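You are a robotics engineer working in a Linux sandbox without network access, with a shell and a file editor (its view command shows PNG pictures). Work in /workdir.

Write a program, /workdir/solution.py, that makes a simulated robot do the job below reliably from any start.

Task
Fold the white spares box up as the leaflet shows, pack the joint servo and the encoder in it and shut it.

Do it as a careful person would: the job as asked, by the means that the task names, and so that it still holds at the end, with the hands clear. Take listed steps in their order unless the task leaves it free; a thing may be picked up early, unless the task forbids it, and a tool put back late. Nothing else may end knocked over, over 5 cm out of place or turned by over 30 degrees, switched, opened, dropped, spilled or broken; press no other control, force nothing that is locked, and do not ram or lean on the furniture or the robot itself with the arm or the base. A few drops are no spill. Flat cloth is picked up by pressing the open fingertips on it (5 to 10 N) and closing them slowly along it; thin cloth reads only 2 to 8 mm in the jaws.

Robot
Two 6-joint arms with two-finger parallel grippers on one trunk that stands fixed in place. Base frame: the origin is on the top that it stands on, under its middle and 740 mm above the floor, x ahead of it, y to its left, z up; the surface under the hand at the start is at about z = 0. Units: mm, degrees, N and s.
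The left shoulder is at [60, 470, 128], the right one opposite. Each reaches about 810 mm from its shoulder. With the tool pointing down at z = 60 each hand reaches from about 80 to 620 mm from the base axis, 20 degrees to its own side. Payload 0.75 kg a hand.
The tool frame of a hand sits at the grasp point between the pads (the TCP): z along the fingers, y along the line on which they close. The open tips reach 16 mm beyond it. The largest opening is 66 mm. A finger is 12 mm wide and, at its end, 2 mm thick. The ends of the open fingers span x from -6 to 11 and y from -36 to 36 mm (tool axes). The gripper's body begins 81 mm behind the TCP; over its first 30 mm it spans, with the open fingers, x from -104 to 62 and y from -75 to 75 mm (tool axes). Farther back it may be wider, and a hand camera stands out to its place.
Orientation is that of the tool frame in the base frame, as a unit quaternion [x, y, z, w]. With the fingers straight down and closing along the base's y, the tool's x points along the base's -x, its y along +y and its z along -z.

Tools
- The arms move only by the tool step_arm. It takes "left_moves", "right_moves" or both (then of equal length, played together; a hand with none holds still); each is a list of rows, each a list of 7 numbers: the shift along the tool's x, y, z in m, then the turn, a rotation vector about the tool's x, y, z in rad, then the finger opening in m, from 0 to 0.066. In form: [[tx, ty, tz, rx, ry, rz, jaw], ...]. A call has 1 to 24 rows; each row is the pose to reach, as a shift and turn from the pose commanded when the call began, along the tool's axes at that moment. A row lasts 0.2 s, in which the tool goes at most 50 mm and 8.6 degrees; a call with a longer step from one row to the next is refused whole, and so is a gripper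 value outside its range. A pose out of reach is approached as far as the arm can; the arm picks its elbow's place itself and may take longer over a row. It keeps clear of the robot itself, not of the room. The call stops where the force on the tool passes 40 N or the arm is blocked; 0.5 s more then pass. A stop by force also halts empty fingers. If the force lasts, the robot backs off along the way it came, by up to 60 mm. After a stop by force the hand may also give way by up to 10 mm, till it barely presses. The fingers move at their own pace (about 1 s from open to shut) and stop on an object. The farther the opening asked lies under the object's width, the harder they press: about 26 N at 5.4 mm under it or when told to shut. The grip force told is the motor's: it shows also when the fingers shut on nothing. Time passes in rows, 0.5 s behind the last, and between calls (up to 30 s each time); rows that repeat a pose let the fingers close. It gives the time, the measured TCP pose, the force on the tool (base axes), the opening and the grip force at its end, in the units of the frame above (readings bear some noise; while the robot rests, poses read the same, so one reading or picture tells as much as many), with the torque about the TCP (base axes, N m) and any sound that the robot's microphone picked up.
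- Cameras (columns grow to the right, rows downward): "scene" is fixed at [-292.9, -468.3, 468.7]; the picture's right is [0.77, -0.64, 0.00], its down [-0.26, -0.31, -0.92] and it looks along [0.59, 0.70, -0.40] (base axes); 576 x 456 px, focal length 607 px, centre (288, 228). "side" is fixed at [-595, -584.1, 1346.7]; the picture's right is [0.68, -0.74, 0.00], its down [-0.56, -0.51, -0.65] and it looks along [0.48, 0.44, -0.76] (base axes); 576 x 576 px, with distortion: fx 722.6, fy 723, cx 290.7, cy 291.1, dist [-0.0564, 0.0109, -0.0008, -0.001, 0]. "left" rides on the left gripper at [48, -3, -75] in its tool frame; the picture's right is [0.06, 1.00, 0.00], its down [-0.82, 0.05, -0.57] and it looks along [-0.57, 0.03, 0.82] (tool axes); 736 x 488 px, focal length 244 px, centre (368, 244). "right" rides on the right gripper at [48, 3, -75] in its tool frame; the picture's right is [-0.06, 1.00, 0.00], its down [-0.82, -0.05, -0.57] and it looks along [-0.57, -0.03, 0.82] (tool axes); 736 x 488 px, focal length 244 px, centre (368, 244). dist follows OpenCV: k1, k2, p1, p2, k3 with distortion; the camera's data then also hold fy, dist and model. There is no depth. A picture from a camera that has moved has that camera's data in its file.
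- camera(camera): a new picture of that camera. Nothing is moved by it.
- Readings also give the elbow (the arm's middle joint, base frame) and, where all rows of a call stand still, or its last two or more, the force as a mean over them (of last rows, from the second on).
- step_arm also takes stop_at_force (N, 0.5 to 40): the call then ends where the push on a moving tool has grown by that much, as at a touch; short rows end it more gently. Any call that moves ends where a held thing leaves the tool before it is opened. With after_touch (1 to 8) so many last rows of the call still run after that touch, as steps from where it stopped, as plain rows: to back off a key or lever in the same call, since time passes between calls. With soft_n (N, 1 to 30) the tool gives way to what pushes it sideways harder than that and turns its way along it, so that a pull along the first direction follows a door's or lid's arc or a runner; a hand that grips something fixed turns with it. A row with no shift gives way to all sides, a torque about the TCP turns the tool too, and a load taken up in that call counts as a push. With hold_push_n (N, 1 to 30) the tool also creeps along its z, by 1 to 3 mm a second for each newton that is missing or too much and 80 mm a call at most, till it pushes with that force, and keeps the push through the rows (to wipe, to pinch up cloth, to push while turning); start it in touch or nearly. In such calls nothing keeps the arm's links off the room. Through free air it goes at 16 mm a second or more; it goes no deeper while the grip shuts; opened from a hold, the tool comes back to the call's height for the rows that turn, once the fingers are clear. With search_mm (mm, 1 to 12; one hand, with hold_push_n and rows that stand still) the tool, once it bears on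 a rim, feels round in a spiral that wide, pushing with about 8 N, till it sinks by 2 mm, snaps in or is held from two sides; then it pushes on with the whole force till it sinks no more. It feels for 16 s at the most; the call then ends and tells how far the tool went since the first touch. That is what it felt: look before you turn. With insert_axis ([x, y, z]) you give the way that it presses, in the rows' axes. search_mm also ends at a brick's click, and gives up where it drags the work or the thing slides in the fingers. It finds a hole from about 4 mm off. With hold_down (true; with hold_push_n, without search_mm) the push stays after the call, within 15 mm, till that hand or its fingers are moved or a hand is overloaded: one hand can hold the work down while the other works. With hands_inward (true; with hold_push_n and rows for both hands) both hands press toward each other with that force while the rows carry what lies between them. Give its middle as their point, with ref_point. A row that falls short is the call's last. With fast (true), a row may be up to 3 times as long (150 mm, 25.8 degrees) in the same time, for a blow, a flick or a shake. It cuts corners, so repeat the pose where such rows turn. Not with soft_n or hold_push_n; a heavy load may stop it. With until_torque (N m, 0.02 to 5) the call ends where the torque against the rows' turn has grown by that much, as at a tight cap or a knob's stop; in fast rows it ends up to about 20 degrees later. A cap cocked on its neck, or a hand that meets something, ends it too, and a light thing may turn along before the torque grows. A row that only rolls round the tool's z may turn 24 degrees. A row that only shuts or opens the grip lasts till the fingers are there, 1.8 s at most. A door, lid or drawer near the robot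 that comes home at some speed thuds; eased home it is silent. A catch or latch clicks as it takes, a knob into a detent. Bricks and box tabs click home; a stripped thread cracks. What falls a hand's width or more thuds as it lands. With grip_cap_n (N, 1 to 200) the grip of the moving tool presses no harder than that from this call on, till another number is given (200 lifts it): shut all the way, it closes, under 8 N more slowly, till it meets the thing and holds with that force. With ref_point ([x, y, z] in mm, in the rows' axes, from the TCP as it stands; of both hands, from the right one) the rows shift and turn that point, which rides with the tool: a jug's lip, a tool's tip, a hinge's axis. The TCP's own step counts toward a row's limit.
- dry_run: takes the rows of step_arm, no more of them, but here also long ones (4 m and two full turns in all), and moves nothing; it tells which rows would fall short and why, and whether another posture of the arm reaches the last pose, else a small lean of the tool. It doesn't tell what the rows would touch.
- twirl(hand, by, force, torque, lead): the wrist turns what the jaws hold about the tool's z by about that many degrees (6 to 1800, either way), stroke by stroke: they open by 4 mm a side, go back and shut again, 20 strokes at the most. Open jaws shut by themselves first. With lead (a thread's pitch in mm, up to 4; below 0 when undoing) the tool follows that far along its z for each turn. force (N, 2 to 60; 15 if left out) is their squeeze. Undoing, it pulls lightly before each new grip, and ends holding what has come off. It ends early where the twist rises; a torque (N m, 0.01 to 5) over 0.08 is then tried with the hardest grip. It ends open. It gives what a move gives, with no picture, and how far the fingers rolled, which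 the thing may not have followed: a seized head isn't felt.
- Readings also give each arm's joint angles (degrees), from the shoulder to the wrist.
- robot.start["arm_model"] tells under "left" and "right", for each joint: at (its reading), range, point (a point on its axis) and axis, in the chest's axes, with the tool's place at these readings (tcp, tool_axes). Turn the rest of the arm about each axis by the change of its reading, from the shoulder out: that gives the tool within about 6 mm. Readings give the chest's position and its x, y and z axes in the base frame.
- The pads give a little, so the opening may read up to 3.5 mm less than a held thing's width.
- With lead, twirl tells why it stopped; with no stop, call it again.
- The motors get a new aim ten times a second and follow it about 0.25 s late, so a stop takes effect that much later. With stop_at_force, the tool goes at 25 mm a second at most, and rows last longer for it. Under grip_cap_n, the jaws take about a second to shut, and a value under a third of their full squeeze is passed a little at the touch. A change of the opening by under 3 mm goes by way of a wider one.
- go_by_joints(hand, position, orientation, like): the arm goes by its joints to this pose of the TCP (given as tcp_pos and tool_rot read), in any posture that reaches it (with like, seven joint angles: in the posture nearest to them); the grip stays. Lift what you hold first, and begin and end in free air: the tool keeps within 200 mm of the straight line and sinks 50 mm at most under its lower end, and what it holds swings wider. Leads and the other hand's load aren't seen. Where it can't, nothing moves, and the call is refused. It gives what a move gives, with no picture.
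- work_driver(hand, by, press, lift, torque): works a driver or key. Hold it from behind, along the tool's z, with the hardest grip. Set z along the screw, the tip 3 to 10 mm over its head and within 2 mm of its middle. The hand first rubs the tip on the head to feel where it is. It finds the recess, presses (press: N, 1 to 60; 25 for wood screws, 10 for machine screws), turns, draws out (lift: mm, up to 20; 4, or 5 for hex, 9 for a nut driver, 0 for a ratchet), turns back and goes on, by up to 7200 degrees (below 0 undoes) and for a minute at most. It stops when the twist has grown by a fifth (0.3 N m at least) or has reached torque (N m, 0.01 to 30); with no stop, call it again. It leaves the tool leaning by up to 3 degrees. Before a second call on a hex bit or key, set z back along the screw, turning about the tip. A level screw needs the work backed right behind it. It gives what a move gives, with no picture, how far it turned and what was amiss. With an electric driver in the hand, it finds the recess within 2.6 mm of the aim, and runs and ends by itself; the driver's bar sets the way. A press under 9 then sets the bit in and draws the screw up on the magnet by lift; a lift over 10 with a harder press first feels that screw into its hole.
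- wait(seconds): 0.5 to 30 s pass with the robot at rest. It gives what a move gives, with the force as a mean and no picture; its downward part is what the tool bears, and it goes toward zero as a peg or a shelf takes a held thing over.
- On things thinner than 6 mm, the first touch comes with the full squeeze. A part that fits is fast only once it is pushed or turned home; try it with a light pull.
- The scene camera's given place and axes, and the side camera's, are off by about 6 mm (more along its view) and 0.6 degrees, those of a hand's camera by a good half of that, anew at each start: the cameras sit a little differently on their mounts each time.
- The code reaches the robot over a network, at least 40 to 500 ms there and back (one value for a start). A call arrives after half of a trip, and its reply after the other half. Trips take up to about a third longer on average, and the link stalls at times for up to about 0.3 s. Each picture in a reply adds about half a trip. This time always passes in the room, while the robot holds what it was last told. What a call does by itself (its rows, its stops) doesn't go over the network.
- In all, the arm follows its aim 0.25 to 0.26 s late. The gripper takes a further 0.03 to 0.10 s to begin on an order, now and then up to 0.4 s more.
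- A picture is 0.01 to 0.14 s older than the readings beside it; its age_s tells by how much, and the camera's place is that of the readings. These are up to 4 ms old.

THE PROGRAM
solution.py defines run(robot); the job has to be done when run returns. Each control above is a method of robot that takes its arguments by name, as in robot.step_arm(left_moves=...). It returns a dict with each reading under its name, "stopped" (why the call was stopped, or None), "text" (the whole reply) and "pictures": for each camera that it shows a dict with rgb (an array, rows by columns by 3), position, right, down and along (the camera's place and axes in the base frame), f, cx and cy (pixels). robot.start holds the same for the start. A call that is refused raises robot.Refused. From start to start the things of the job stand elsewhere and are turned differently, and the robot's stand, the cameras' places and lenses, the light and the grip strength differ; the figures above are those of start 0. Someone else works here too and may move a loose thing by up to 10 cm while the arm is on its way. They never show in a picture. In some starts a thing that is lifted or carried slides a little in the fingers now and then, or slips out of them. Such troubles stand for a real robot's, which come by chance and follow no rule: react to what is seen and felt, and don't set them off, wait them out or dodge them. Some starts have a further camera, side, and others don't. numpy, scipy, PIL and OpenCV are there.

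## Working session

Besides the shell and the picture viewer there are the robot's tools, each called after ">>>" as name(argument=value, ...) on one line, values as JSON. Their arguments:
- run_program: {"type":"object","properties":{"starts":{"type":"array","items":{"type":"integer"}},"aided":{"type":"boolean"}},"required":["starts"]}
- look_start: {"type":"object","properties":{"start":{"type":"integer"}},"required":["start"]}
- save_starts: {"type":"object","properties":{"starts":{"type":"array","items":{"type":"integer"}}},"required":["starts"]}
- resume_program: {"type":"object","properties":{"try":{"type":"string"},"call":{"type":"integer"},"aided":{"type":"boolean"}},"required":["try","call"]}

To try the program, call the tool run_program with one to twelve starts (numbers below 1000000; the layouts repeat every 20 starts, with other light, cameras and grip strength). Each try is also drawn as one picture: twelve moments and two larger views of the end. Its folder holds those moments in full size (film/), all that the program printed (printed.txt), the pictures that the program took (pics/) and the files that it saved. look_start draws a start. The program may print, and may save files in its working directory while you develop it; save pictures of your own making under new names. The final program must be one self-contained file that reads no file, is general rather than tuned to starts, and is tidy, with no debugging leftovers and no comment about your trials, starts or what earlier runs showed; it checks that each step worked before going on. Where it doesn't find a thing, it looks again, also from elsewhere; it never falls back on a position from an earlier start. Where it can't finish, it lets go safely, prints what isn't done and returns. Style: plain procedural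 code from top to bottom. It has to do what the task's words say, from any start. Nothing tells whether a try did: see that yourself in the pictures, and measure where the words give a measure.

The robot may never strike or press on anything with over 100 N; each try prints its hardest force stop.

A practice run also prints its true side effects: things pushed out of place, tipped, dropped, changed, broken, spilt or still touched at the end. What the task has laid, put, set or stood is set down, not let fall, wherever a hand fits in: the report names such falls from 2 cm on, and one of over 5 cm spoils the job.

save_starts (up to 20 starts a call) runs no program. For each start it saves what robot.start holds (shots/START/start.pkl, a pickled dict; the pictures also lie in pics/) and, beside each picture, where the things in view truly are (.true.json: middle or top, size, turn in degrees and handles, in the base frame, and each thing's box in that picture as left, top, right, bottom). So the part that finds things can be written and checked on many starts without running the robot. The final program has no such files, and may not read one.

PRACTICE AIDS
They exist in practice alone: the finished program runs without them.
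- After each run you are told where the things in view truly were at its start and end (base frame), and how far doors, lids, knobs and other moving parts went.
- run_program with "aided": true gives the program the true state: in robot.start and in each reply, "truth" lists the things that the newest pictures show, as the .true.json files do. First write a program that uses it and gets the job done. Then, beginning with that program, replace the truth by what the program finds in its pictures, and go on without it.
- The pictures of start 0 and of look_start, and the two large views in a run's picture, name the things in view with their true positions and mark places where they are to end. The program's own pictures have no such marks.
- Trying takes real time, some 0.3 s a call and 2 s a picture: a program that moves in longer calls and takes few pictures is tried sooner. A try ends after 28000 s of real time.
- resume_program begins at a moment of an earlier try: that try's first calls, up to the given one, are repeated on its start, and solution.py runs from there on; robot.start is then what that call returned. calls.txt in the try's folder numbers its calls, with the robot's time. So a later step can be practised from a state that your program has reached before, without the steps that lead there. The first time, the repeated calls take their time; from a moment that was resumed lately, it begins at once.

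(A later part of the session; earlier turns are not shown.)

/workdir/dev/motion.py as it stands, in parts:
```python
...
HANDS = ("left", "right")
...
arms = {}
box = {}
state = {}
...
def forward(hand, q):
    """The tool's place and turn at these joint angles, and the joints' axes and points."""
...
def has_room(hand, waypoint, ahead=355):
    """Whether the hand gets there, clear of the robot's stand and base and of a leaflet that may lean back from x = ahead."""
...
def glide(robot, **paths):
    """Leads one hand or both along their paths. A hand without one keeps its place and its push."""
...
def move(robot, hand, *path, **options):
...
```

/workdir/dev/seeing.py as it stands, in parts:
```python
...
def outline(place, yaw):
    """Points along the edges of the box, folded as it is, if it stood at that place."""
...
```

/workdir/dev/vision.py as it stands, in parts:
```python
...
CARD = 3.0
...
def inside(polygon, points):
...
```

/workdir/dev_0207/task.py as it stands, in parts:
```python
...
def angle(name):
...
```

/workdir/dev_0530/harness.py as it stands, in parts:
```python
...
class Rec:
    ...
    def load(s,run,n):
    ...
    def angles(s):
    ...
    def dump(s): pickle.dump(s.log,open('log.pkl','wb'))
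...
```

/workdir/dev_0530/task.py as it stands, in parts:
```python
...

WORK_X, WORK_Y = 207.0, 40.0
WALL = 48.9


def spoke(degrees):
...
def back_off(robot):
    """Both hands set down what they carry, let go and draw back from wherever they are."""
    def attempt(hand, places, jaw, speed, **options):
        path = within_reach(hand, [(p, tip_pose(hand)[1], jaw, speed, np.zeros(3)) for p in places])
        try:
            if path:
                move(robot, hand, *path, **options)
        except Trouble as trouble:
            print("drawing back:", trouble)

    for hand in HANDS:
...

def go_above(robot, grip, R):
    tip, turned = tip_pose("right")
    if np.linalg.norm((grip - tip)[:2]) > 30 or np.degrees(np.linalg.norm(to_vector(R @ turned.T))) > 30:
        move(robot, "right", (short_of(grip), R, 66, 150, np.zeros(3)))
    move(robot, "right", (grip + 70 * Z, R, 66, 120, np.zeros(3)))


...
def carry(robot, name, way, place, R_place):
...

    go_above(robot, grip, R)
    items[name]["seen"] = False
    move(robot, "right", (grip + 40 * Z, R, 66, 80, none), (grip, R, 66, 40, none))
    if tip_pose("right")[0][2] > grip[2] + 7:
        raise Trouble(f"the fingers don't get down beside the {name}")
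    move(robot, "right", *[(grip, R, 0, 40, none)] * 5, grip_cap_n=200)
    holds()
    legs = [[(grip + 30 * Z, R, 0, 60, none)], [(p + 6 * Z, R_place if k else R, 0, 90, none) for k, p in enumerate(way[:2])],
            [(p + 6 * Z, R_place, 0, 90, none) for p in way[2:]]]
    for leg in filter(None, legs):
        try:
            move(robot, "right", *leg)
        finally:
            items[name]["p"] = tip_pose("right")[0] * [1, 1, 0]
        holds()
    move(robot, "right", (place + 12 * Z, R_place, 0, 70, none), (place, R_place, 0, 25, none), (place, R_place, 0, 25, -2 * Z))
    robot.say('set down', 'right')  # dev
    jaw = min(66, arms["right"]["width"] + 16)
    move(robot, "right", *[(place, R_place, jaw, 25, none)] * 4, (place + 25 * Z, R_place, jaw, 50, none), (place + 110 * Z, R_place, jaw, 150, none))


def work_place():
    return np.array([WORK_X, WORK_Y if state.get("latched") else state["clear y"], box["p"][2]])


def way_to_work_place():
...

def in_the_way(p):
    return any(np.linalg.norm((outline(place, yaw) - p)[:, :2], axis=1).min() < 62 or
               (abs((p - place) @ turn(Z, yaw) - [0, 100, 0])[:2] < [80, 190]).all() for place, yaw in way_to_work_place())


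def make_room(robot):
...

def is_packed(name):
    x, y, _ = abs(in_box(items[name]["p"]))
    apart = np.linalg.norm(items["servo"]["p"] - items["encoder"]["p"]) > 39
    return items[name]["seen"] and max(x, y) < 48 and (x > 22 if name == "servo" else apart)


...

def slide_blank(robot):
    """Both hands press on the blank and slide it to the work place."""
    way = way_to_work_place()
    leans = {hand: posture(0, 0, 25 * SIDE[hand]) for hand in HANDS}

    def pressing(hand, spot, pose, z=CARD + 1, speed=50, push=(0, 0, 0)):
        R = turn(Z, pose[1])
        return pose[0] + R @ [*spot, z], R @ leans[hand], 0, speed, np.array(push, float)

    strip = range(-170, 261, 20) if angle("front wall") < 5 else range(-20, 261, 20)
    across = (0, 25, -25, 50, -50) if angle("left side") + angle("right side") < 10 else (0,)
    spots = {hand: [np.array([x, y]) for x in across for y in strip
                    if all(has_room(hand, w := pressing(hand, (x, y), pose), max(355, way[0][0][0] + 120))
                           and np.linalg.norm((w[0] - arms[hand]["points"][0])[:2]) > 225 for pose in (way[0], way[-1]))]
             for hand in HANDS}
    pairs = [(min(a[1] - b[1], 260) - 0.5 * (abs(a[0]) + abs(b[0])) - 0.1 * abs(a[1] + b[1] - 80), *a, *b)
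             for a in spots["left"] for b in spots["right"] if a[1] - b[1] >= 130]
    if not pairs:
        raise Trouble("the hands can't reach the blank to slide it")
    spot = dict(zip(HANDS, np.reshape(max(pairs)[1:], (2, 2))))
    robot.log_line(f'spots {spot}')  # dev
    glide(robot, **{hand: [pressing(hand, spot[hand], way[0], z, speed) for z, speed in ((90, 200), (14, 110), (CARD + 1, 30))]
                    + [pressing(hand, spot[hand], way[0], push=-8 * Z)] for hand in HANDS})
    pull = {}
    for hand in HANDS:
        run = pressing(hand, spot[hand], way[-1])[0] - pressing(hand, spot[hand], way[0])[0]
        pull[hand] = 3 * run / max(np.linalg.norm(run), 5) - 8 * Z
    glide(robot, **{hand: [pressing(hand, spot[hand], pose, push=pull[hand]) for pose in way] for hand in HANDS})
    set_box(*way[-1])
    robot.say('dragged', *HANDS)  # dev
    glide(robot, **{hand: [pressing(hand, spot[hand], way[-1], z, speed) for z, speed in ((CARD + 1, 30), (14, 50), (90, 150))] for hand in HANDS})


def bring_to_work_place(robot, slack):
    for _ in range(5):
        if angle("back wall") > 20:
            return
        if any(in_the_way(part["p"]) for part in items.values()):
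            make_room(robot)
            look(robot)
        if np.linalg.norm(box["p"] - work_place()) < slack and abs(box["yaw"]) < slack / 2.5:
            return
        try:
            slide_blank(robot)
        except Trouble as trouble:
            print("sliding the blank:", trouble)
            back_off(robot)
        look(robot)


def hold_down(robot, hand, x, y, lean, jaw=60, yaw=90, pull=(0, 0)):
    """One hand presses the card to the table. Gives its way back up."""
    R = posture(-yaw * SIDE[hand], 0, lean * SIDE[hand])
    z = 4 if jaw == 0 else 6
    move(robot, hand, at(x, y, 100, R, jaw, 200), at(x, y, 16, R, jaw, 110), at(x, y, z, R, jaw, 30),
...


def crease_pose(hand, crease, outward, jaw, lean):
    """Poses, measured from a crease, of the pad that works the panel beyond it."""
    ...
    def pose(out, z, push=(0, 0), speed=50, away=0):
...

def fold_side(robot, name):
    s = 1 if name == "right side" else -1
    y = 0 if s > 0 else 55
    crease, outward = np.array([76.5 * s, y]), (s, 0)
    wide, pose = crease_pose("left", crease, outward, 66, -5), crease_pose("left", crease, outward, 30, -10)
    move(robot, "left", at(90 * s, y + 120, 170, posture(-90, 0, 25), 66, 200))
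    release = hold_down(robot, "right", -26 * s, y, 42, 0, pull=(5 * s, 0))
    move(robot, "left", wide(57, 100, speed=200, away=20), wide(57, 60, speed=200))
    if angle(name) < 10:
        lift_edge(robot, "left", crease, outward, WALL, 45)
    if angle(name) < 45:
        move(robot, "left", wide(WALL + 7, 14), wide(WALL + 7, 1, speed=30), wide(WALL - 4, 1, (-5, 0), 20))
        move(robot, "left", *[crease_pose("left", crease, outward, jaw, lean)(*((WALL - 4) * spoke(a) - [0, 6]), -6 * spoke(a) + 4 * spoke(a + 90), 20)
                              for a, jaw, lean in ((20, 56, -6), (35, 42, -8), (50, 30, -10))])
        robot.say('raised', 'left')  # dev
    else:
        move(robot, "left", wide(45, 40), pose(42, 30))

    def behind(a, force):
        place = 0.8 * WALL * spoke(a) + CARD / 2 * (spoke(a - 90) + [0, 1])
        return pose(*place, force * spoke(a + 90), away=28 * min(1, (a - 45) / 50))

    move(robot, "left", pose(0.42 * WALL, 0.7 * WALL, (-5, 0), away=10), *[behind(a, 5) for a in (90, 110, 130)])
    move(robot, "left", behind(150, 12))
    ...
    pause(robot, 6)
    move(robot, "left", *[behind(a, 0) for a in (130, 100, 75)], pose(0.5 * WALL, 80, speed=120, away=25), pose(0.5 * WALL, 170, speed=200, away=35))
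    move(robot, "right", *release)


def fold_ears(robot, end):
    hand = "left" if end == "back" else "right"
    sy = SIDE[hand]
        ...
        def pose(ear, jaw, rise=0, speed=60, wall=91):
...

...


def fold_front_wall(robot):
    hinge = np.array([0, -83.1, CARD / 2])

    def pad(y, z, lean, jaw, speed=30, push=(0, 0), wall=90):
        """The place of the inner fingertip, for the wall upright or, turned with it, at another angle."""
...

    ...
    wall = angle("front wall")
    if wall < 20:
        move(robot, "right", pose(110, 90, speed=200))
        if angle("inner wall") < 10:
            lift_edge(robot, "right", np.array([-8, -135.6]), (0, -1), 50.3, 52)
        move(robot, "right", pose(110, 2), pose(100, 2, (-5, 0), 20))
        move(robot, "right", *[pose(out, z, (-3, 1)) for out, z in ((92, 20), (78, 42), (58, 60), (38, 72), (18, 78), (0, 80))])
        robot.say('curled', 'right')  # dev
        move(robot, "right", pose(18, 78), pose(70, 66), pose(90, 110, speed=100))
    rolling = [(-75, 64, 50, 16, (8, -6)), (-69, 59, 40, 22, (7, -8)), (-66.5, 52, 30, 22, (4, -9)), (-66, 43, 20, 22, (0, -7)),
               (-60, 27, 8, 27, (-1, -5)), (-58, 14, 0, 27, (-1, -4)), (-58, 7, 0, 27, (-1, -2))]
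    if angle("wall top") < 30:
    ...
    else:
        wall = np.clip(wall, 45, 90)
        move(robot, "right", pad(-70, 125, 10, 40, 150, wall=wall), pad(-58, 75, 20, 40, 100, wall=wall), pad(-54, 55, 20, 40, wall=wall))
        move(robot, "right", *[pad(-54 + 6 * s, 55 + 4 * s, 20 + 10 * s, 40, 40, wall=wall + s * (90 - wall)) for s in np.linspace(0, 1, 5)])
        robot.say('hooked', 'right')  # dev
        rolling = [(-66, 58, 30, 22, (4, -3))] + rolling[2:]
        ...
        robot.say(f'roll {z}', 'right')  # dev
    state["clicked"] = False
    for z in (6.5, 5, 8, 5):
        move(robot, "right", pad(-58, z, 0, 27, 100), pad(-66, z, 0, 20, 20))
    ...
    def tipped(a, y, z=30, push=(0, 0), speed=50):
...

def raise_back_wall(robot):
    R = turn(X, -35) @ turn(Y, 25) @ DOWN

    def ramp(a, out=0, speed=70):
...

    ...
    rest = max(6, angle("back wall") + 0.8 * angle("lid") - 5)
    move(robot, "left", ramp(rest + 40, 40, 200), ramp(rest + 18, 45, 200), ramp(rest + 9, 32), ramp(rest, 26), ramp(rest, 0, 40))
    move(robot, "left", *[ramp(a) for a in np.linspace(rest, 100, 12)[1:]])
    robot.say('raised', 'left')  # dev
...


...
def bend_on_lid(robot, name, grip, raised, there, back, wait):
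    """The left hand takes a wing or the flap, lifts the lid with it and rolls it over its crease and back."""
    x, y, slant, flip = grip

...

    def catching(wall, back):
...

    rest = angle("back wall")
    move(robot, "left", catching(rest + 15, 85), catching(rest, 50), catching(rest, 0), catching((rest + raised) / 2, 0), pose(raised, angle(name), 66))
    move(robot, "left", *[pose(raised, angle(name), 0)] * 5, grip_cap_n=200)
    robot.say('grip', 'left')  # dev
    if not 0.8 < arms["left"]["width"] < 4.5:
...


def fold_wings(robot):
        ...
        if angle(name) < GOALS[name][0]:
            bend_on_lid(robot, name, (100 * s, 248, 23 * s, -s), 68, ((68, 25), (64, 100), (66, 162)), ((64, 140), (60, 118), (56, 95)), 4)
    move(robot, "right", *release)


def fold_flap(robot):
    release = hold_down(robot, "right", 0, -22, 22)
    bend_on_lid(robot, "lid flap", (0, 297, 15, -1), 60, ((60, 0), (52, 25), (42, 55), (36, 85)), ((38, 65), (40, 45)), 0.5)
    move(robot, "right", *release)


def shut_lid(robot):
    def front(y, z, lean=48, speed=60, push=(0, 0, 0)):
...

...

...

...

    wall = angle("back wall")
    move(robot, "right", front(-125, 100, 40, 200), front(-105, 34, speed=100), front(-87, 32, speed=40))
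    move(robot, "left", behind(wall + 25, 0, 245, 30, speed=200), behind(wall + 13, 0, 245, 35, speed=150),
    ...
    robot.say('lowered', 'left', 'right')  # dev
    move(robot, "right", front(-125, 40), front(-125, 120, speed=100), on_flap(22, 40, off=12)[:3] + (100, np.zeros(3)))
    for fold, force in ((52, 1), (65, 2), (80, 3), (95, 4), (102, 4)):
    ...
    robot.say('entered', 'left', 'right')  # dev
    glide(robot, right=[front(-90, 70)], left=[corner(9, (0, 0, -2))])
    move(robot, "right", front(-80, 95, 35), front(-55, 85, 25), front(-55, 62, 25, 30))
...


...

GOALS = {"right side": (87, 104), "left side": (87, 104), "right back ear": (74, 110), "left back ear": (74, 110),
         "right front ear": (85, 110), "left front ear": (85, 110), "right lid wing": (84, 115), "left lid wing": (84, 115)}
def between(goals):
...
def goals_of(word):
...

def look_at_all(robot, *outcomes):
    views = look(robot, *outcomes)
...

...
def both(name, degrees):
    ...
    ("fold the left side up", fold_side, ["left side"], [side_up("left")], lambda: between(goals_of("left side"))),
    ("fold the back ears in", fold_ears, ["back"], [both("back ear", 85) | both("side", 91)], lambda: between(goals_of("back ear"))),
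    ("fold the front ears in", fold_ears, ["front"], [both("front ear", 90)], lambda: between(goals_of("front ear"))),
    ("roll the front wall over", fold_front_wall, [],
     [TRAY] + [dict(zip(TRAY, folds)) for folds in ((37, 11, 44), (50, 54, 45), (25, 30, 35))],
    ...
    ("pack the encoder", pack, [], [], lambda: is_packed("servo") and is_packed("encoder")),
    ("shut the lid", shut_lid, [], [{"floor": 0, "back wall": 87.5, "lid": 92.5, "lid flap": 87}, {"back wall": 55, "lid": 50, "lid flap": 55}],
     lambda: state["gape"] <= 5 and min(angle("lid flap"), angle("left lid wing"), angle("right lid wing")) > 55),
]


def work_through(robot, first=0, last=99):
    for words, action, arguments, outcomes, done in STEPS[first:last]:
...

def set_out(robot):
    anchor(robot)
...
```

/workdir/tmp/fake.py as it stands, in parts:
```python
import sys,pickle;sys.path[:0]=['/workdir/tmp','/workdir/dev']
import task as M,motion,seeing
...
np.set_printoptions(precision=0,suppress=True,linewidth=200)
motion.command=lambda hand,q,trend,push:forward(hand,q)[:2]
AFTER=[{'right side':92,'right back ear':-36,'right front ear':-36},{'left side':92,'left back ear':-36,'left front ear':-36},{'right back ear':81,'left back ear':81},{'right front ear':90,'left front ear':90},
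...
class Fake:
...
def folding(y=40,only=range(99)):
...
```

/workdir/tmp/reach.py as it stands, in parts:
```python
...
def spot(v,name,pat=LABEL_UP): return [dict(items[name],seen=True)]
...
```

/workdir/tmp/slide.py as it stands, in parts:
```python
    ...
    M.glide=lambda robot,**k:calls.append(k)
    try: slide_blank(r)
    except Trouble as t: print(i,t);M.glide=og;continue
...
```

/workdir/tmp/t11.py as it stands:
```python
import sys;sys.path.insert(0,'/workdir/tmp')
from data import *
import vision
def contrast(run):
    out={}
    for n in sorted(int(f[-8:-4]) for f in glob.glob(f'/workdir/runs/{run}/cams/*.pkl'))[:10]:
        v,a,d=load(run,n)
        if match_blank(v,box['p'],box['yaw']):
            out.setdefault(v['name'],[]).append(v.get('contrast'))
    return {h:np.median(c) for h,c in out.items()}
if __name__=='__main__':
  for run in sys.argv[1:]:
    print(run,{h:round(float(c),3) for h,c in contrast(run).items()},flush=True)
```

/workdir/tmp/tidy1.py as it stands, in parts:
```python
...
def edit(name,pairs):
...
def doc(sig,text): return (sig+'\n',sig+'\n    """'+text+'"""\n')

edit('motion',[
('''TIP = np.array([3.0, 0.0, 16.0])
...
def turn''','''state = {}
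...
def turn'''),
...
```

```bash
cd /workdir; cat > tmp/tidy2.py <<'EOF'
exec(open('/workdir/tmp/tidy1.py').read().split("edit('motion'")[0])
edit('task',[
('''WORK_X, WORK_Y = 207.0, 40.0
WALL = 48.9

''','''# ---------------------------------------------------------------- both hands

# Where the box is folded, and the height of its walls.
WORK_X, WORK_Y = 207.0, 40.0
WALL = 48.9

'''),
('''def go_above(robot, grip, R):
''','''def go_above(robot, grip, R):
'''),
('''    move(robot, "right", (place + 12 * Z, R_place, 0, 70, none), (place, R_place, 0, 25, none), (place, R_place, 0, 25, -2 * Z))
''','''    move(robot, "right", (place + 12 * Z, R_place, 0, 70, none), (place, R_place, 0, 25, none), (place, R_place, 0, 25, -2 * Z))
'''),
('''    legs = [[(grip + 30 * Z, R, 0, 60, none)], [(p + 6 * Z, R_place if k else R, 0, 90, none) for k, p in enumerate(way[:2])],
''','''    legs = [[(grip + 30 * Z, R, 0, 60, none)],
            [(p + 6 * Z, R_place if k else R, 0, 90, none) for k, p in enumerate(way[:2])],
'''),
('''    move(robot, "right", *[(place, R_place, jaw, 25, none)] * 4, (place + 25 * Z, R_place, jaw, 50, none), (place + 110 * Z, R_place, jaw, 150, none))
''','''    move(robot, "right", *[(place, R_place, jaw, 25, none)] * 4,
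         (place + 25 * Z, R_place, jaw, 50, none), (place + 110 * Z, R_place, jaw, 150, none))
'''),
doc('def work_place():',"Where the box is to stand: clear of the leads while the front strip lies flat, then where the lid is handiest."),
('''def in_the_way(p):
    return any(np.linalg.norm((outline(place, yaw) - p)[:, :2], axis=1).min() < 62 or
               (abs((p - place) @ turn(Z, yaw) - [0, 100, 0])[:2] < [80, 190]).all() for place, yaw in way_to_work_place())
''','''def in_the_way(p):
    """Whether a part at this place would be near the blank or on it, anywhere on its way to the work place."""
    return any(np.linalg.norm((outline(place, yaw) - p)[:, :2], axis=1).min() < 62
               or (abs((p - place) @ turn(Z, yaw) - [0, 100, 0])[:2] < [80, 190]).all() for place, yaw in way_to_work_place())
'''),
doc('def is_packed(name):',"Whether a part was last seen in the box: the servo to one side of it, the encoder beside the servo."),
('''def slide_blank(robot):
    """Both hands press on the blank and slide it to the work place."""
''','''def slide_blank(robot, berth):
    """Both hands press on the blank, if they can no nearer to their arms' bases than berth, and slide it to the work place."""
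'''),
('''    strip = range(-170''','''    def from_base(hand, spot):
        return min(np.linalg.norm((pressing(hand, spot, pose)[0] - arms[hand]["points"][0])[:2]) for pose in ends)

    def worth(a, b):
        cramped = max(0, berth - from_base("left", a)) + max(0, berth - from_base("right", b))
        return min(a[1] - b[1], 260) - 0.5 * (abs(a[0]) + abs(b[0])) - 0.1 * abs(a[1] + b[1] - 80) - 3 * cramped

    strip = range(-170'''),
('''    way = way_to_work_place()
    leans''','''    way = way_to_work_place()
    ends = way[0], way[-1]
    leans'''),
('''    spots = {hand: [np.array([x, y]) for x in across for y in strip
                    if all(has_room(hand, w := pressing(hand, (x, y), pose), max(355, way[0][0][0] + 120))
                           and np.linalg.norm((w[0] - arms[hand]["points"][0])[:2]) > 225 for pose in (way[0], way[-1]))]
             for hand in HANDS}
    pairs = [(min(a[1] - b[1], 260) - 0.5 * (abs(a[0]) + abs(b[0])) - 0.1 * abs(a[1] + b[1] - 80), *a, *b)
             for a in spots["left"] for b in spots["right"] if a[1] - b[1] >= 130]
''','''    spots = {hand: [spot for spot in product(across, strip) if from_base(hand, spot) > 225
                    and all(has_room(hand, pressing(hand, spot, pose), max(355, box["p"][0] + 120)) for pose in ends)]
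             for hand in HANDS}
    pairs = [(worth(a, b), a, b) for a, b in product(spots["left"], spots["right"]) if a[1] - b[1] >= 130]
'''),
('''    spot = dict(zip(HANDS, np.reshape(max(pairs)[1:], (2, 2))))
''','''    spot = dict(zip(HANDS, max(pairs)[1:]))
'''),
('''    glide(robot, **{hand: [pressing(hand, spot[hand], way[0], z, speed) for z, speed in ((90, 200), (14, 110), (CARD + 1, 30))]
                    + [pressing(hand, spot[hand], way[0], push=-8 * Z)] for hand in HANDS})
''','''    down, up = ((90, 200), (14, 110), (CARD + 1, 30), (CARD + 1, 50, -8 * Z)), ((CARD + 1, 30), (14, 50), (90, 150))
    glide(robot, **{hand: [pressing(hand, spot[hand], way[0], *stage) for stage in down] for hand in HANDS})
'''),
('''        run = pressing(hand, spot[hand], way[-1])[0] - pressing(hand, spot[hand], way[0])[0]
        pull[hand] = 3 * run / max(np.linalg.norm(run), 5) - 8 * Z
''','''        shift = pressing(hand, spot[hand], way[-1])[0] - pressing(hand, spot[hand], way[0])[0]
        pull[hand] = 3 * shift / max(np.linalg.norm(shift), 5) - 8 * Z
'''),
('''    glide(robot, **{hand: [pressing(hand, spot[hand], way[-1], z, speed) for z, speed in ((CARD + 1, 30), (14, 50), (90, 150))] for hand in HANDS})
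''','''    glide(robot, **{hand: [pressing(hand, spot[hand], way[-1], *stage) for stage in up] for hand in HANDS})
'''),
('''def bring_to_work_place(robot, slack):
    for _ in range(5):
''','''def bring_to_work_place(robot, slack):
    """Slides the blank till it is seen within slack of the work place. Once its lid is up, it stays where it is."""
    berth = 245
    for _ in range(5):
'''),
('''            slide_blank(robot)
        except Trouble as trouble:
            print("sliding the blank:", trouble)
            back_off(robot)
''','''            slide_blank(robot, berth)
        except Trouble as trouble:
            print("sliding the blank:", trouble)
            back_off(robot)
            berth += 20
'''),
('''def hold_down(robot''','''# ---------------------------------------------------------------- the folds

def hold_down(robot'''),
('''def fold_side(robot, name):
''','''def fold_side(robot, name):
    """The right hand pins the floor. The left lifts a side by its edge, then pushes it far over from behind and holds it there."""
'''),
('''        move(robot, "left", *[crease_pose("left", crease, outward, jaw, lean)(*((WALL - 4) * spoke(a) - [0, 6]), -6 * spoke(a) + 4 * spoke(a + 90), 20)
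                              for a, jaw, lean in ((20, 56, -6), (35, 42, -8), (50, 30, -10))])
''','''        move(robot, "left", under(20, 56, -6), under(35, 42, -8), under(50, 30, -10))
'''),
('''    wide, pose = crease_pose("left", crease, outward, 66, -5), crease_pose("left", crease, outward, 30, -10)
''','''    wide, pose = crease_pose("left", crease, outward, 66, -5), crease_pose("left", crease, outward, 30, -10)

    def under(a, jaw, lean):
        place, push = (WALL - 4) * spoke(a) - [0, 6], -6 * spoke(a) + 4 * spoke(a + 90)
        return crease_pose("left", crease, outward, jaw, lean)(*place, push, 20)

    def behind(a, force):
        place = 0.8 * WALL * spoke(a) + CARD / 2 * (spoke(a - 90) + [0, 1])
        return pose(*place, force * spoke(a + 90), away=28 * min(1, (a - 45) / 50))

'''),
('''pose(42, 30))

    def behind(a, force):
        place = 0.8 * WALL * spoke(a) + CARD / 2 * (spoke(a - 90) + [0, 1])
        return pose(*place, force * spoke(a + 90), away=28 * min(1, (a - 45) / 50))

''','''pose(42, 30))
'''),
('''    move(robot, "left", *[behind(a, 0) for a in (130, 100, 75)], pose(0.5 * WALL, 80, speed=120, away=25), pose(0.5 * WALL, 170, speed=200, away=35))
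''','''    move(robot, "left", *[behind(a, 0) for a in (130, 100, 75)],
         pose(0.5 * WALL, 80, speed=120, away=25), pose(0.5 * WALL, 170, speed=200, away=35))
'''),
doc('def fold_ears(robot, end):',"One hand pins the card while the other grips each ear of one end and rolls it far over its crease."),
doc('def fold_front_wall(robot):',"The left hand pins the floor. The right raises the front strip, rolls it over the ears and clicks its tabs home."),
('''    if wall < 20:
        move(robot, "right", pose(110, 90''','''    if wall < 20:
        # Break the inner wall's crease, then sweep the whole strip upright.
        move(robot, "right", pose(110, 90'''),
('''        move(robot, "right", *[pose(out, z, (-3, 1)) for out, z in ((92, 20), (78, 42), (58, 60), (38, 72), (18, 78), (0, 80))])
''','''        move(robot, "right", *[pose(out, z, (-3, 1)) for out, z in ((92, 20), (78, 42), (58, 60), (38, 72), (18, 78), (0, 80))])
'''),
('''    rolling = [(-75, 64, 50, 16, (8, -6)), (-69, 59, 40, 22, (7, -8)), (-66.5, 52, 30, 22, (4, -9)), (-66, 43, 20, 22, (0, -7)),
''','''    # The outer fingertip keeps the wall upright while the inner one goes round its top and down inside.
    rolling = [(-75, 64, 50, 16, (8, -6)), (-69, 59, 40, 22, (7, -8)), (-66.5, 52, 30, 22, (4, -9)), (-66, 43, 20, 22, (0, -7)),
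'''),
('''        wall = np.clip(wall, 45, 90)
        move(robot, "right", pad(-70, 125, 10, 40, 150, wall=wall), pad(-58, 75, 20, 40, 100, wall=wall), pad(-54, 55, 20, 40, wall=wall))
        move(robot, "right", *[pad(-54 + 6 * s, 55 + 4 * s, 20 + 10 * s, 40, 40, wall=wall + s * (90 - wall)) for s in np.linspace(0, 1, 5)])
''','''        # A strip that is curled already is taken from above.
        wall = np.clip(wall, 45, 90)
        move(robot, "right", pad(-70, 125, 10, 40, 150, wall=wall), pad(-58, 75, 20, 40, 100, wall=wall),
             pad(-54, 55, 20, 40, wall=wall))
        move(robot, "right", *[pad(-54 + 6 * s, 55 + 4 * s, 20 + 10 * s, 40, 40, wall=wall + s * (90 - wall))
                               for s in np.linspace(0, 1, 5)])
'''),
('''    state["clicked"] = False
''','''    # Pinch the two walls together at the floor, and press on their top till the tabs click into their slots.
    state["clicked"] = False
'''),
doc('def raise_back_wall(robot):',"The right hand pins the floor while a slanted finger of the left scoops up the lid and swings it past upright."),
('''    move(robot, "left", ramp(rest + 40, 40, 200), ramp(rest + 18, 45, 200), ramp(rest + 9, 32), ramp(rest, 26), ramp(rest, 0, 40))
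''','''    move(robot, "left", ramp(rest + 40, 40, 200), ramp(rest + 18, 45, 200), ramp(rest + 9, 32), ramp(rest, 26), ramp(rest, 0, 40))
'''),
('''    move(robot, "left", catching(rest + 15, 85), catching(rest, 50), catching(rest, 0), catching((rest + raised) / 2, 0), pose(raised, angle(name), 66))
''','''    move(robot, "left", catching(rest + 15, 85), catching(rest, 50), catching(rest, 0), catching((rest + raised) / 2, 0),
         pose(raised, angle(name), 66))
'''),
('''    """The left hand takes a wing or the flap, lifts the lid with it and rolls it over its crease and back."""
''','''    """The left hand lifts the lid by a wing or the flap and rolls that over its crease and back, by (back wall, fold) angles."""
'''),
('''            bend_on_lid(robot, name, (100 * s, 248, 23 * s, -s), 68, ((68, 25), (64, 100), (66, 162)), ((64, 140), (60, 118), (56, 95)), 4)
''','''            bend_on_lid(robot, name, (100 * s, 248, 23 * s, -s), raised=68, there=((68, 25), (64, 100), (66, 162)),
                        back=((64, 140), (60, 118), (56, 95)), wait=4)
'''),
('''    bend_on_lid(robot, "lid flap", (0, 297, 15, -1), 60, ((60, 0), (52, 25), (42, 55), (36, 85)), ((38, 65), (40, 45)), 0.5)
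''','''    bend_on_lid(robot, "lid flap", (0, 297, 15, -1), raised=60, there=((60, 0), (52, 25), (42, 55), (36, 85)),
                back=((38, 65), (40, 45)), wait=0.5)
'''),
doc('def shut_lid(robot):',"The left hand swings the lid over and keeps it ajar. The right tucks the flap in and presses the lid down."),
('''    wall = angle("back wall")
    move(robot, "right", front(-125, 100''','''    # The right hand keeps the box from sliding while the left stands the back wall up and lowers the lid.
    wall = angle("back wall")
    move(robot, "right", front(-125, 100'''),
('''    move(robot, "right", front(-125, 40), front(-125, 120, speed=100), on_flap''','''    # A fingertip on the flap's face bends it in, and keeps it so till its edge is behind the front wall.
    move(robot, "right", front(-125, 40), front(-125, 120, speed=100), on_flap'''),
('''    glide(robot, right=[front(-90, 70)], left''','''    # The lid has no stop, so it is pressed down to a height, not with a force.
    glide(robot, right=[front(-90, 70)], left'''),
('''GOALS = {"right side"''','''# The angles between which a panel has to rest by itself for the next fold to pass it.
GOALS = {"right side"'''),
doc('def look_at_all(robot, *outcomes):',"Measures the box, the parts and the lid's gape."),
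('''    ("fold the back ears in", fold_ears, ["back"], [both("back ear", 85) | both("side", 91)], lambda: between(goals_of("back ear"))),
''','''    ("fold the back ears in", fold_ears, ["back"], [both("back ear", 85) | both("side", 91)],
     lambda: between(goals_of("back ear"))),
'''),
('''    ("shut the lid", shut_lid, [], [{"floor": 0, "back wall": 87.5, "lid": 92.5, "lid flap": 87}, {"back wall": 55, "lid": 50, "lid flap": 55}],
''','''    ("shut the lid", shut_lid, [],
     [{"floor": 0, "back wall": 87.5, "lid": 92.5, "lid flap": 87}, {"back wall": 55, "lid": 50, "lid flap": 55}],
'''),
doc('def work_through(robot, first=0, last=99):',"Takes the steps in their order, each up to three times, till new pictures show it done."),
doc('def set_out(robot):',"Finds the blank and the parts, clears the way and brings the blank to the work place."),
('''    except Trouble as trouble:
        back_off(robot)
        print(f"gave up''','''    except (Trouble, robot.Refused) as trouble:
        back_off(robot)
        print(f"Gave up'''),
])
EOF
python tmp/tidy2.py && awk 'length($0)>130 && $0 !~ /# dev$/ {print FILENAME": "FNR": "length($0)}' dev/task.py; sed -i 's/slide_blank(r)/slide_blank(r,245)/' tmp/slide.py; OMP_NUM_THREADS=1 python tmp/slide.py | head -20
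```

```text
dev/task.py: 289: 131
dev/task.py: 420: 138
0 box [193. 118.] 29  | left tip [130. 232.] pole 266 base 248 q [ 80. -17. 158. -27.  17. 133.] | right tip [256.   4.] pole 256 base 513 q [58. 31. 89. 29. 50. 13.]
1 box [168. 153.] 33  | left tip [119. 228.] pole 258 base 249 q [ 86. -16. 157. -36.  20. 151.] | right tip [261.  10.] pole 261 base 521 q [58. 34. 85. 28. 53.  9.]
2 box [135. 226.] 9  | left tip [133. 236.] pole 271 base 245 q [ 67. -17. 158.  22.  16.  55.] | right tip [162.  58.] pole 172 base 538 q [75. 30. 92. 17. 36. 54.]
3 box [190.  96.] -21  | left tip [258. 273.] pole 376 base 279 q [ 26.   1. 139.  37.  45. -23.] | right tip [151.  -7.] pole 151 base 472 q [ 81.  19. 111. -11.  26. 111.]
4 box [156. 106.] -10  | left tip [182. 254.] pole 312 base 249 q [ 42. -11. 152.  43.  32.  -3.] | right tip [137.  -2.] pole 137 base 474 q [ 80.  19. 111.  -0.  25.  91.]
5 box [265. 119.] -17  | left tip [297. 308.] pole 428 base 287 q [ 16.   4. 135.  35.  48. -26.] | right tip [233.  14.] pole 233 base 514 q [ 69.  25. 101.   3.  29.  84.]
6 box [268. 127.] 18  | left tip [239. 296.] pole 381 base 250 q [ 29. -13. 155.  42.  26.  11.] | right tip [296.  41.] pole 299 base 563 q [58. 38. 77. 25. 51. 26.]
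7 box [ 90. 156.] -4  | left tip [ 95. 226.] pole 245 base 247 q [ 74. -17. 158.  29.  17.  44.] | right tip [128. -17.] pole 129 base 458 q [ 80.  17. 115.   7.  24.  78.]
8 box [222. 112.] -7  | left tip [245. 301.] pole 388 base 251 q [ 22.  -6. 147.  40.  40. -17.] | right tip [209.   3.] pole 209 base 495 q [ 70.  22. 105.  12.  28.  68.]
9 box [249. -53.] 5  | left tip [229. 176.] pole 289 base 339 q [ 51.   1. 138.  36.  24.  25.] | right tip [ 262. -202.] pole 331 base 335 q [ 40.   4. 135.  40.  33.   3.]
10 box [198. 119.] 25  | left tip [143. 237.] pole 277 base 248 q [ 72. -17. 158. -12.  15. 108.] | right tip [253.   1.] pole 253 base 509 q [59. 30. 92. 29. 47. 16.]
11 box [225.  25.] 18  | left tip [160. 225.] pole 276 base 265 q [ 65. -14. 155.  13.  14.  70.] | right tip [265. -99.] pole 283 base 424 q [ 50.  17. 114.  34.  40.   8.]
12 box [189. 154.] 14  | left tip [167. 241.] pole 294 base 253 q [ 58. -16. 157.  27.  17.  47.] | right tip [230. -11.] pole 230 base 489 q [ 62.  24. 102.  27.  38.  29.]
13 box [283. 138.] -9  | left tip [319. 365.] pole 485 base 279 q [  3.   3. 135.  34.  50. -30.] | right tip [260. -10.] pole 260 base 501 q [ 63.  24. 103.  15.  30.  60.]
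14 box [200. -19.] 35  | left tip [114. 104.] pole 154 base 370 q [ 89.   5. 132. -34.  25. 153.] | right tip [ 263. -109.] pole 285 base 414 q [ 48.  19. 110.  33.  49.  -8.]
15 box [191.  23.] 14  | left tip [140. 227.] pole 267 base 256 q [ 68. -15. 157.  13.  14.  70.] | right tip [ 222. -103.] pole 245 base 401 q [ 56.  12. 122.  35.  33.  15.]
16 box [207. 111.] -23  | left tip [258. 231.] pole 346 base 311 q [ 34.   5. 134.  37.  44. -17.] | right tip [156.  -9.] pole 156 base 471 q [ 80.  19. 112. -13.  26. 114.]
17 box [316. 140.] 22  | left tip [252. 298.] pole 390 base 258 q [ 28. -12. 153.  41.  24.  15.] | right tip [327.  47.] pole 330 base 582 q [55. 43. 68. 25. 58. 22.]
18 box [200. 116.] 30  | left tip [135. 229.] pole 265 base 253 q [ 79. -16. 157. -28.  17. 133.] | right tip [243.  -9.] pole 244 base 496 q [59. 29. 94. 30. 48. 11.]
19 box [177.  88.] -39  | left tip [258. 267.] pole 371 base 284 q [ 27.   6. 132.  32.  52. -33.] | right tip [133.  34.] pole 137 base 509 q [ 88.  26.  99. -25.  37. 144.]
```

```bash
cd /workdir; sed -n '289p;420p' dev/task.py; cat tmp/t12.py | head -30; cat tmp/t6.py | head -30
```

```text
    """The right hand pins the floor. The left lifts a side by its edge, then pushes it far over from behind and holds it there."""
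    move(robot, "right", tipped(0, -110, 80, speed=150), tipped(0, -95, speed=100), tipped(0, -87, speed=25), tipped(0, -87, push=(7, 0)))
import sys,time;sys.path.insert(0,'/workdir/tmp')
from t11 import *
import data
N=list(PANELS)
def one(run,n,nudge=0):
    vs=[load(run,k)[0] for k in (n-4,n-3,n-1,n)];v,a,d=load(run,n)
    guesses,loose=pickle.load(open(f'/workdir/runs/{run}/cams/{n:04d}.guess','rb'))
    guesses=[g+np.r_[np.zeros(len(N)),np.zeros(3)+nudge] for g in guesses]
    p,yaw=true_pose(d);T=np.r_[[a.get(k,0) for k in PANELS],p[:2],yaw]
    t=time.process_time();shape,share=fit_shape(vs,guesses,loose);e=shape-T
    return f'{n} {share:.2f} {time.process_time()-t:.0f}s {e[-3:]} '+' '.join(f'{SHORT.get(k,"T")}{T[i]:.0f}{e[i]:+.0f}' for i,k in enumerate(N) if abs(e[i])>4.5 and k in loose),e,share
if __name__=='__main__':
  first=int(sys.argv[1])
  for run in sys.argv[2:]:
    data.CONTRAST[run]=contrast(run);print(run)
    for n in sorted(int(f[-10:-6]) for f in glob.glob(f'/workdir/runs/{run}/cams/*.guess'))[first:]:
        print('  ',one(run,n)[0],flush=True)
import sys,time;sys.path.insert(0,'/workdir/tmp')
from t3 import *
import vision
pat=vision.TUMBLED if sys.argv[1]=='T' else LABEL_UP
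for run in sys.argv[2:]:
    fs=sorted(int(f[-8:-4]) for f in glob.glob(f'/workdir/runs/{run}/cams/*.pkl'))
    o={'servo':[],'encoder':[]};miss=[];false=[]
    for n in [n for n in fs if n>25]:
        v,a,d=load(run,n)
        if n not in singles(run) and not (n<70 or a.get('lid flap',0)>30): continue
        if 'gauge' not in state: continue
        for name in TN:
            t=true_item(d,name);ok=False
            for it in spot_part([v],name,pat):
                e=np.linalg.norm((it['p']-t[0])[:2]) if t else 99
                if e<14: ok=True;o[name].append((e,abs((it['yaw']-t[1]+180)%360-180)))
                else: false.append(f"{n}{name[0]}{it['p'][:2].astype(int)}")
            if t and not ok and a.get('lid',0)<60:
                px,seen=project(v,camera_pose(v),t[0]+10*Z+np.array([[0,0,0],[25,0,0],[-25,0,0],[0,25,0],[0,-25,0]]))
                if seen.all() and (px[:,1]<185).all(): miss.append(f'{n}{name[0]}{px[0].astype(int)}')
    print(run,*[f"{k}: n{len(e)} pos{np.percentile(np.array(e)[:,0],[50,100])} yaw{np.percentile(np.array(e)[:,1],[50,90,100])}" for k,e in o.items() if e]);print('  false',*false[:8],'\n  miss',*miss[:12],flush=True)
```

```bash
cd /workdir; python - <<'EOF'
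exec(open('/workdir/tmp/tidy1.py').read().split("edit('motion'")[0])
edit('task',[
('then pushes it far over from behind and holds it there.','then pushes it far over and holds it there.'),
('''tipped(0, -95, speed=100), tipped(0, -87, speed=25), tipped(0, -87, push=(7, 0)))''','''tipped(0, -95, speed=100), tipped(0, -87, speed=25),
         tipped(0, -87, push=(7, 0)))'''),
])
EOF
cat > tmp/same.py <<'EOF'
import sys,pickle
d=sys.argv[1]
src=open('/workdir/tmp/fake.py').read().replace("'/workdir/dev'",f"'/workdir/{d}'").replace("motion.command=lambda hand,q,trend,push:forward(hand,q)[:2]","").split("if __name__")[0]
exec(src)
rows=[]
o=Fake.step_arm
def rec(s,**k):
    rows.append(k);s.check_gaps=False;return o(s,**k)
Fake.step_arm=rec
import builtins;pr=print;builtins.print=lambda *a,**k:None
folding(40)
pr(M.__file__,len(rows));pickle.dump(rows,open(f'/workdir/tmp/rows_{d}.pkl','wb'))
EOF
export OMP_NUM_THREADS=1; (python tmp/same.py dev & python tmp/same.py dev_0530; wait); python - <<'EOF'
import pickle,numpy as np
a,b=[pickle.load(open(f'/workdir/tmp/rows_{d}.pkl','rb')) for d in('dev','dev_0530')]
print(len(a),len(b),max(abs(np.array(x[k])-np.array(y[k])).max() for x,y in zip(a,b) for k in x))
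EOF
(timeout 500 python tmp/t12.py 0 062_start100 > tmp/o1.txt & timeout 500 python tmp/t6.py L 062_start101 062_start102; wait; cat tmp/o1.txt)
```

```text
/workdir/dev_0530/task.py 218
/workdir/dev/task.py 218
218 218 0.0
062_start101 servo: n13 pos[2.2 3.4] yaw[  0.2  72.3 179.8] encoder: n15 pos[2.3 7.5] yaw[1.8 4.  5.8]
  false 
  miss 62e[320  90] 105e[104 130]
062_start102 servo: n11 pos[1.3 2.7] yaw[0.  0.8 1. ] encoder: n12 pos[1.3 2.7] yaw[1.2 3.  4.8]
  false 
  miss 95s[ 84 149]
062_start100
   55 0.97 1s [ 0.  -0.5 -0.1] 
   64 0.95 1s [-0.5 -0.3 -0.4] 
   73 0.96 1s [-0.6 -0.1 -0.1] 
   102 0.98 1s [0.1 0.  0.1] 
   126 0.95 2s [0.2 0.  0.1] 
   150 0.94 2s [0.3 0.1 0.1] 
   173 0.94 2s [ 0.3  0.  -0.2] 
   196 0.95 1s [-0.1  0.  -0. ] 
   232 0.93 5s [0.2 1.6 0.1] 
   245 0.93 2s [ 0.1  1.8 -0.2] 
   259 0.87 2s [-0.2  1.6 -0.2] 
   281 0.92 2s [-0.   1.6  0.2] 
   295 0.90 3s [0.2 1.4 0.2] 
   313 0.90 3s [0.  1.4 0.2] 
   333 0.89 5s [-0.1  1.5  0.2] 
   358 0.93 2s [0.  1.8 0.1] LID92-6
```

```bash
cd /workdir; python merge.py; wc -l solution.py; grep -n "dev\|log_line\|robot.say" solution.py | head
```

```text
1537 solution.py
```

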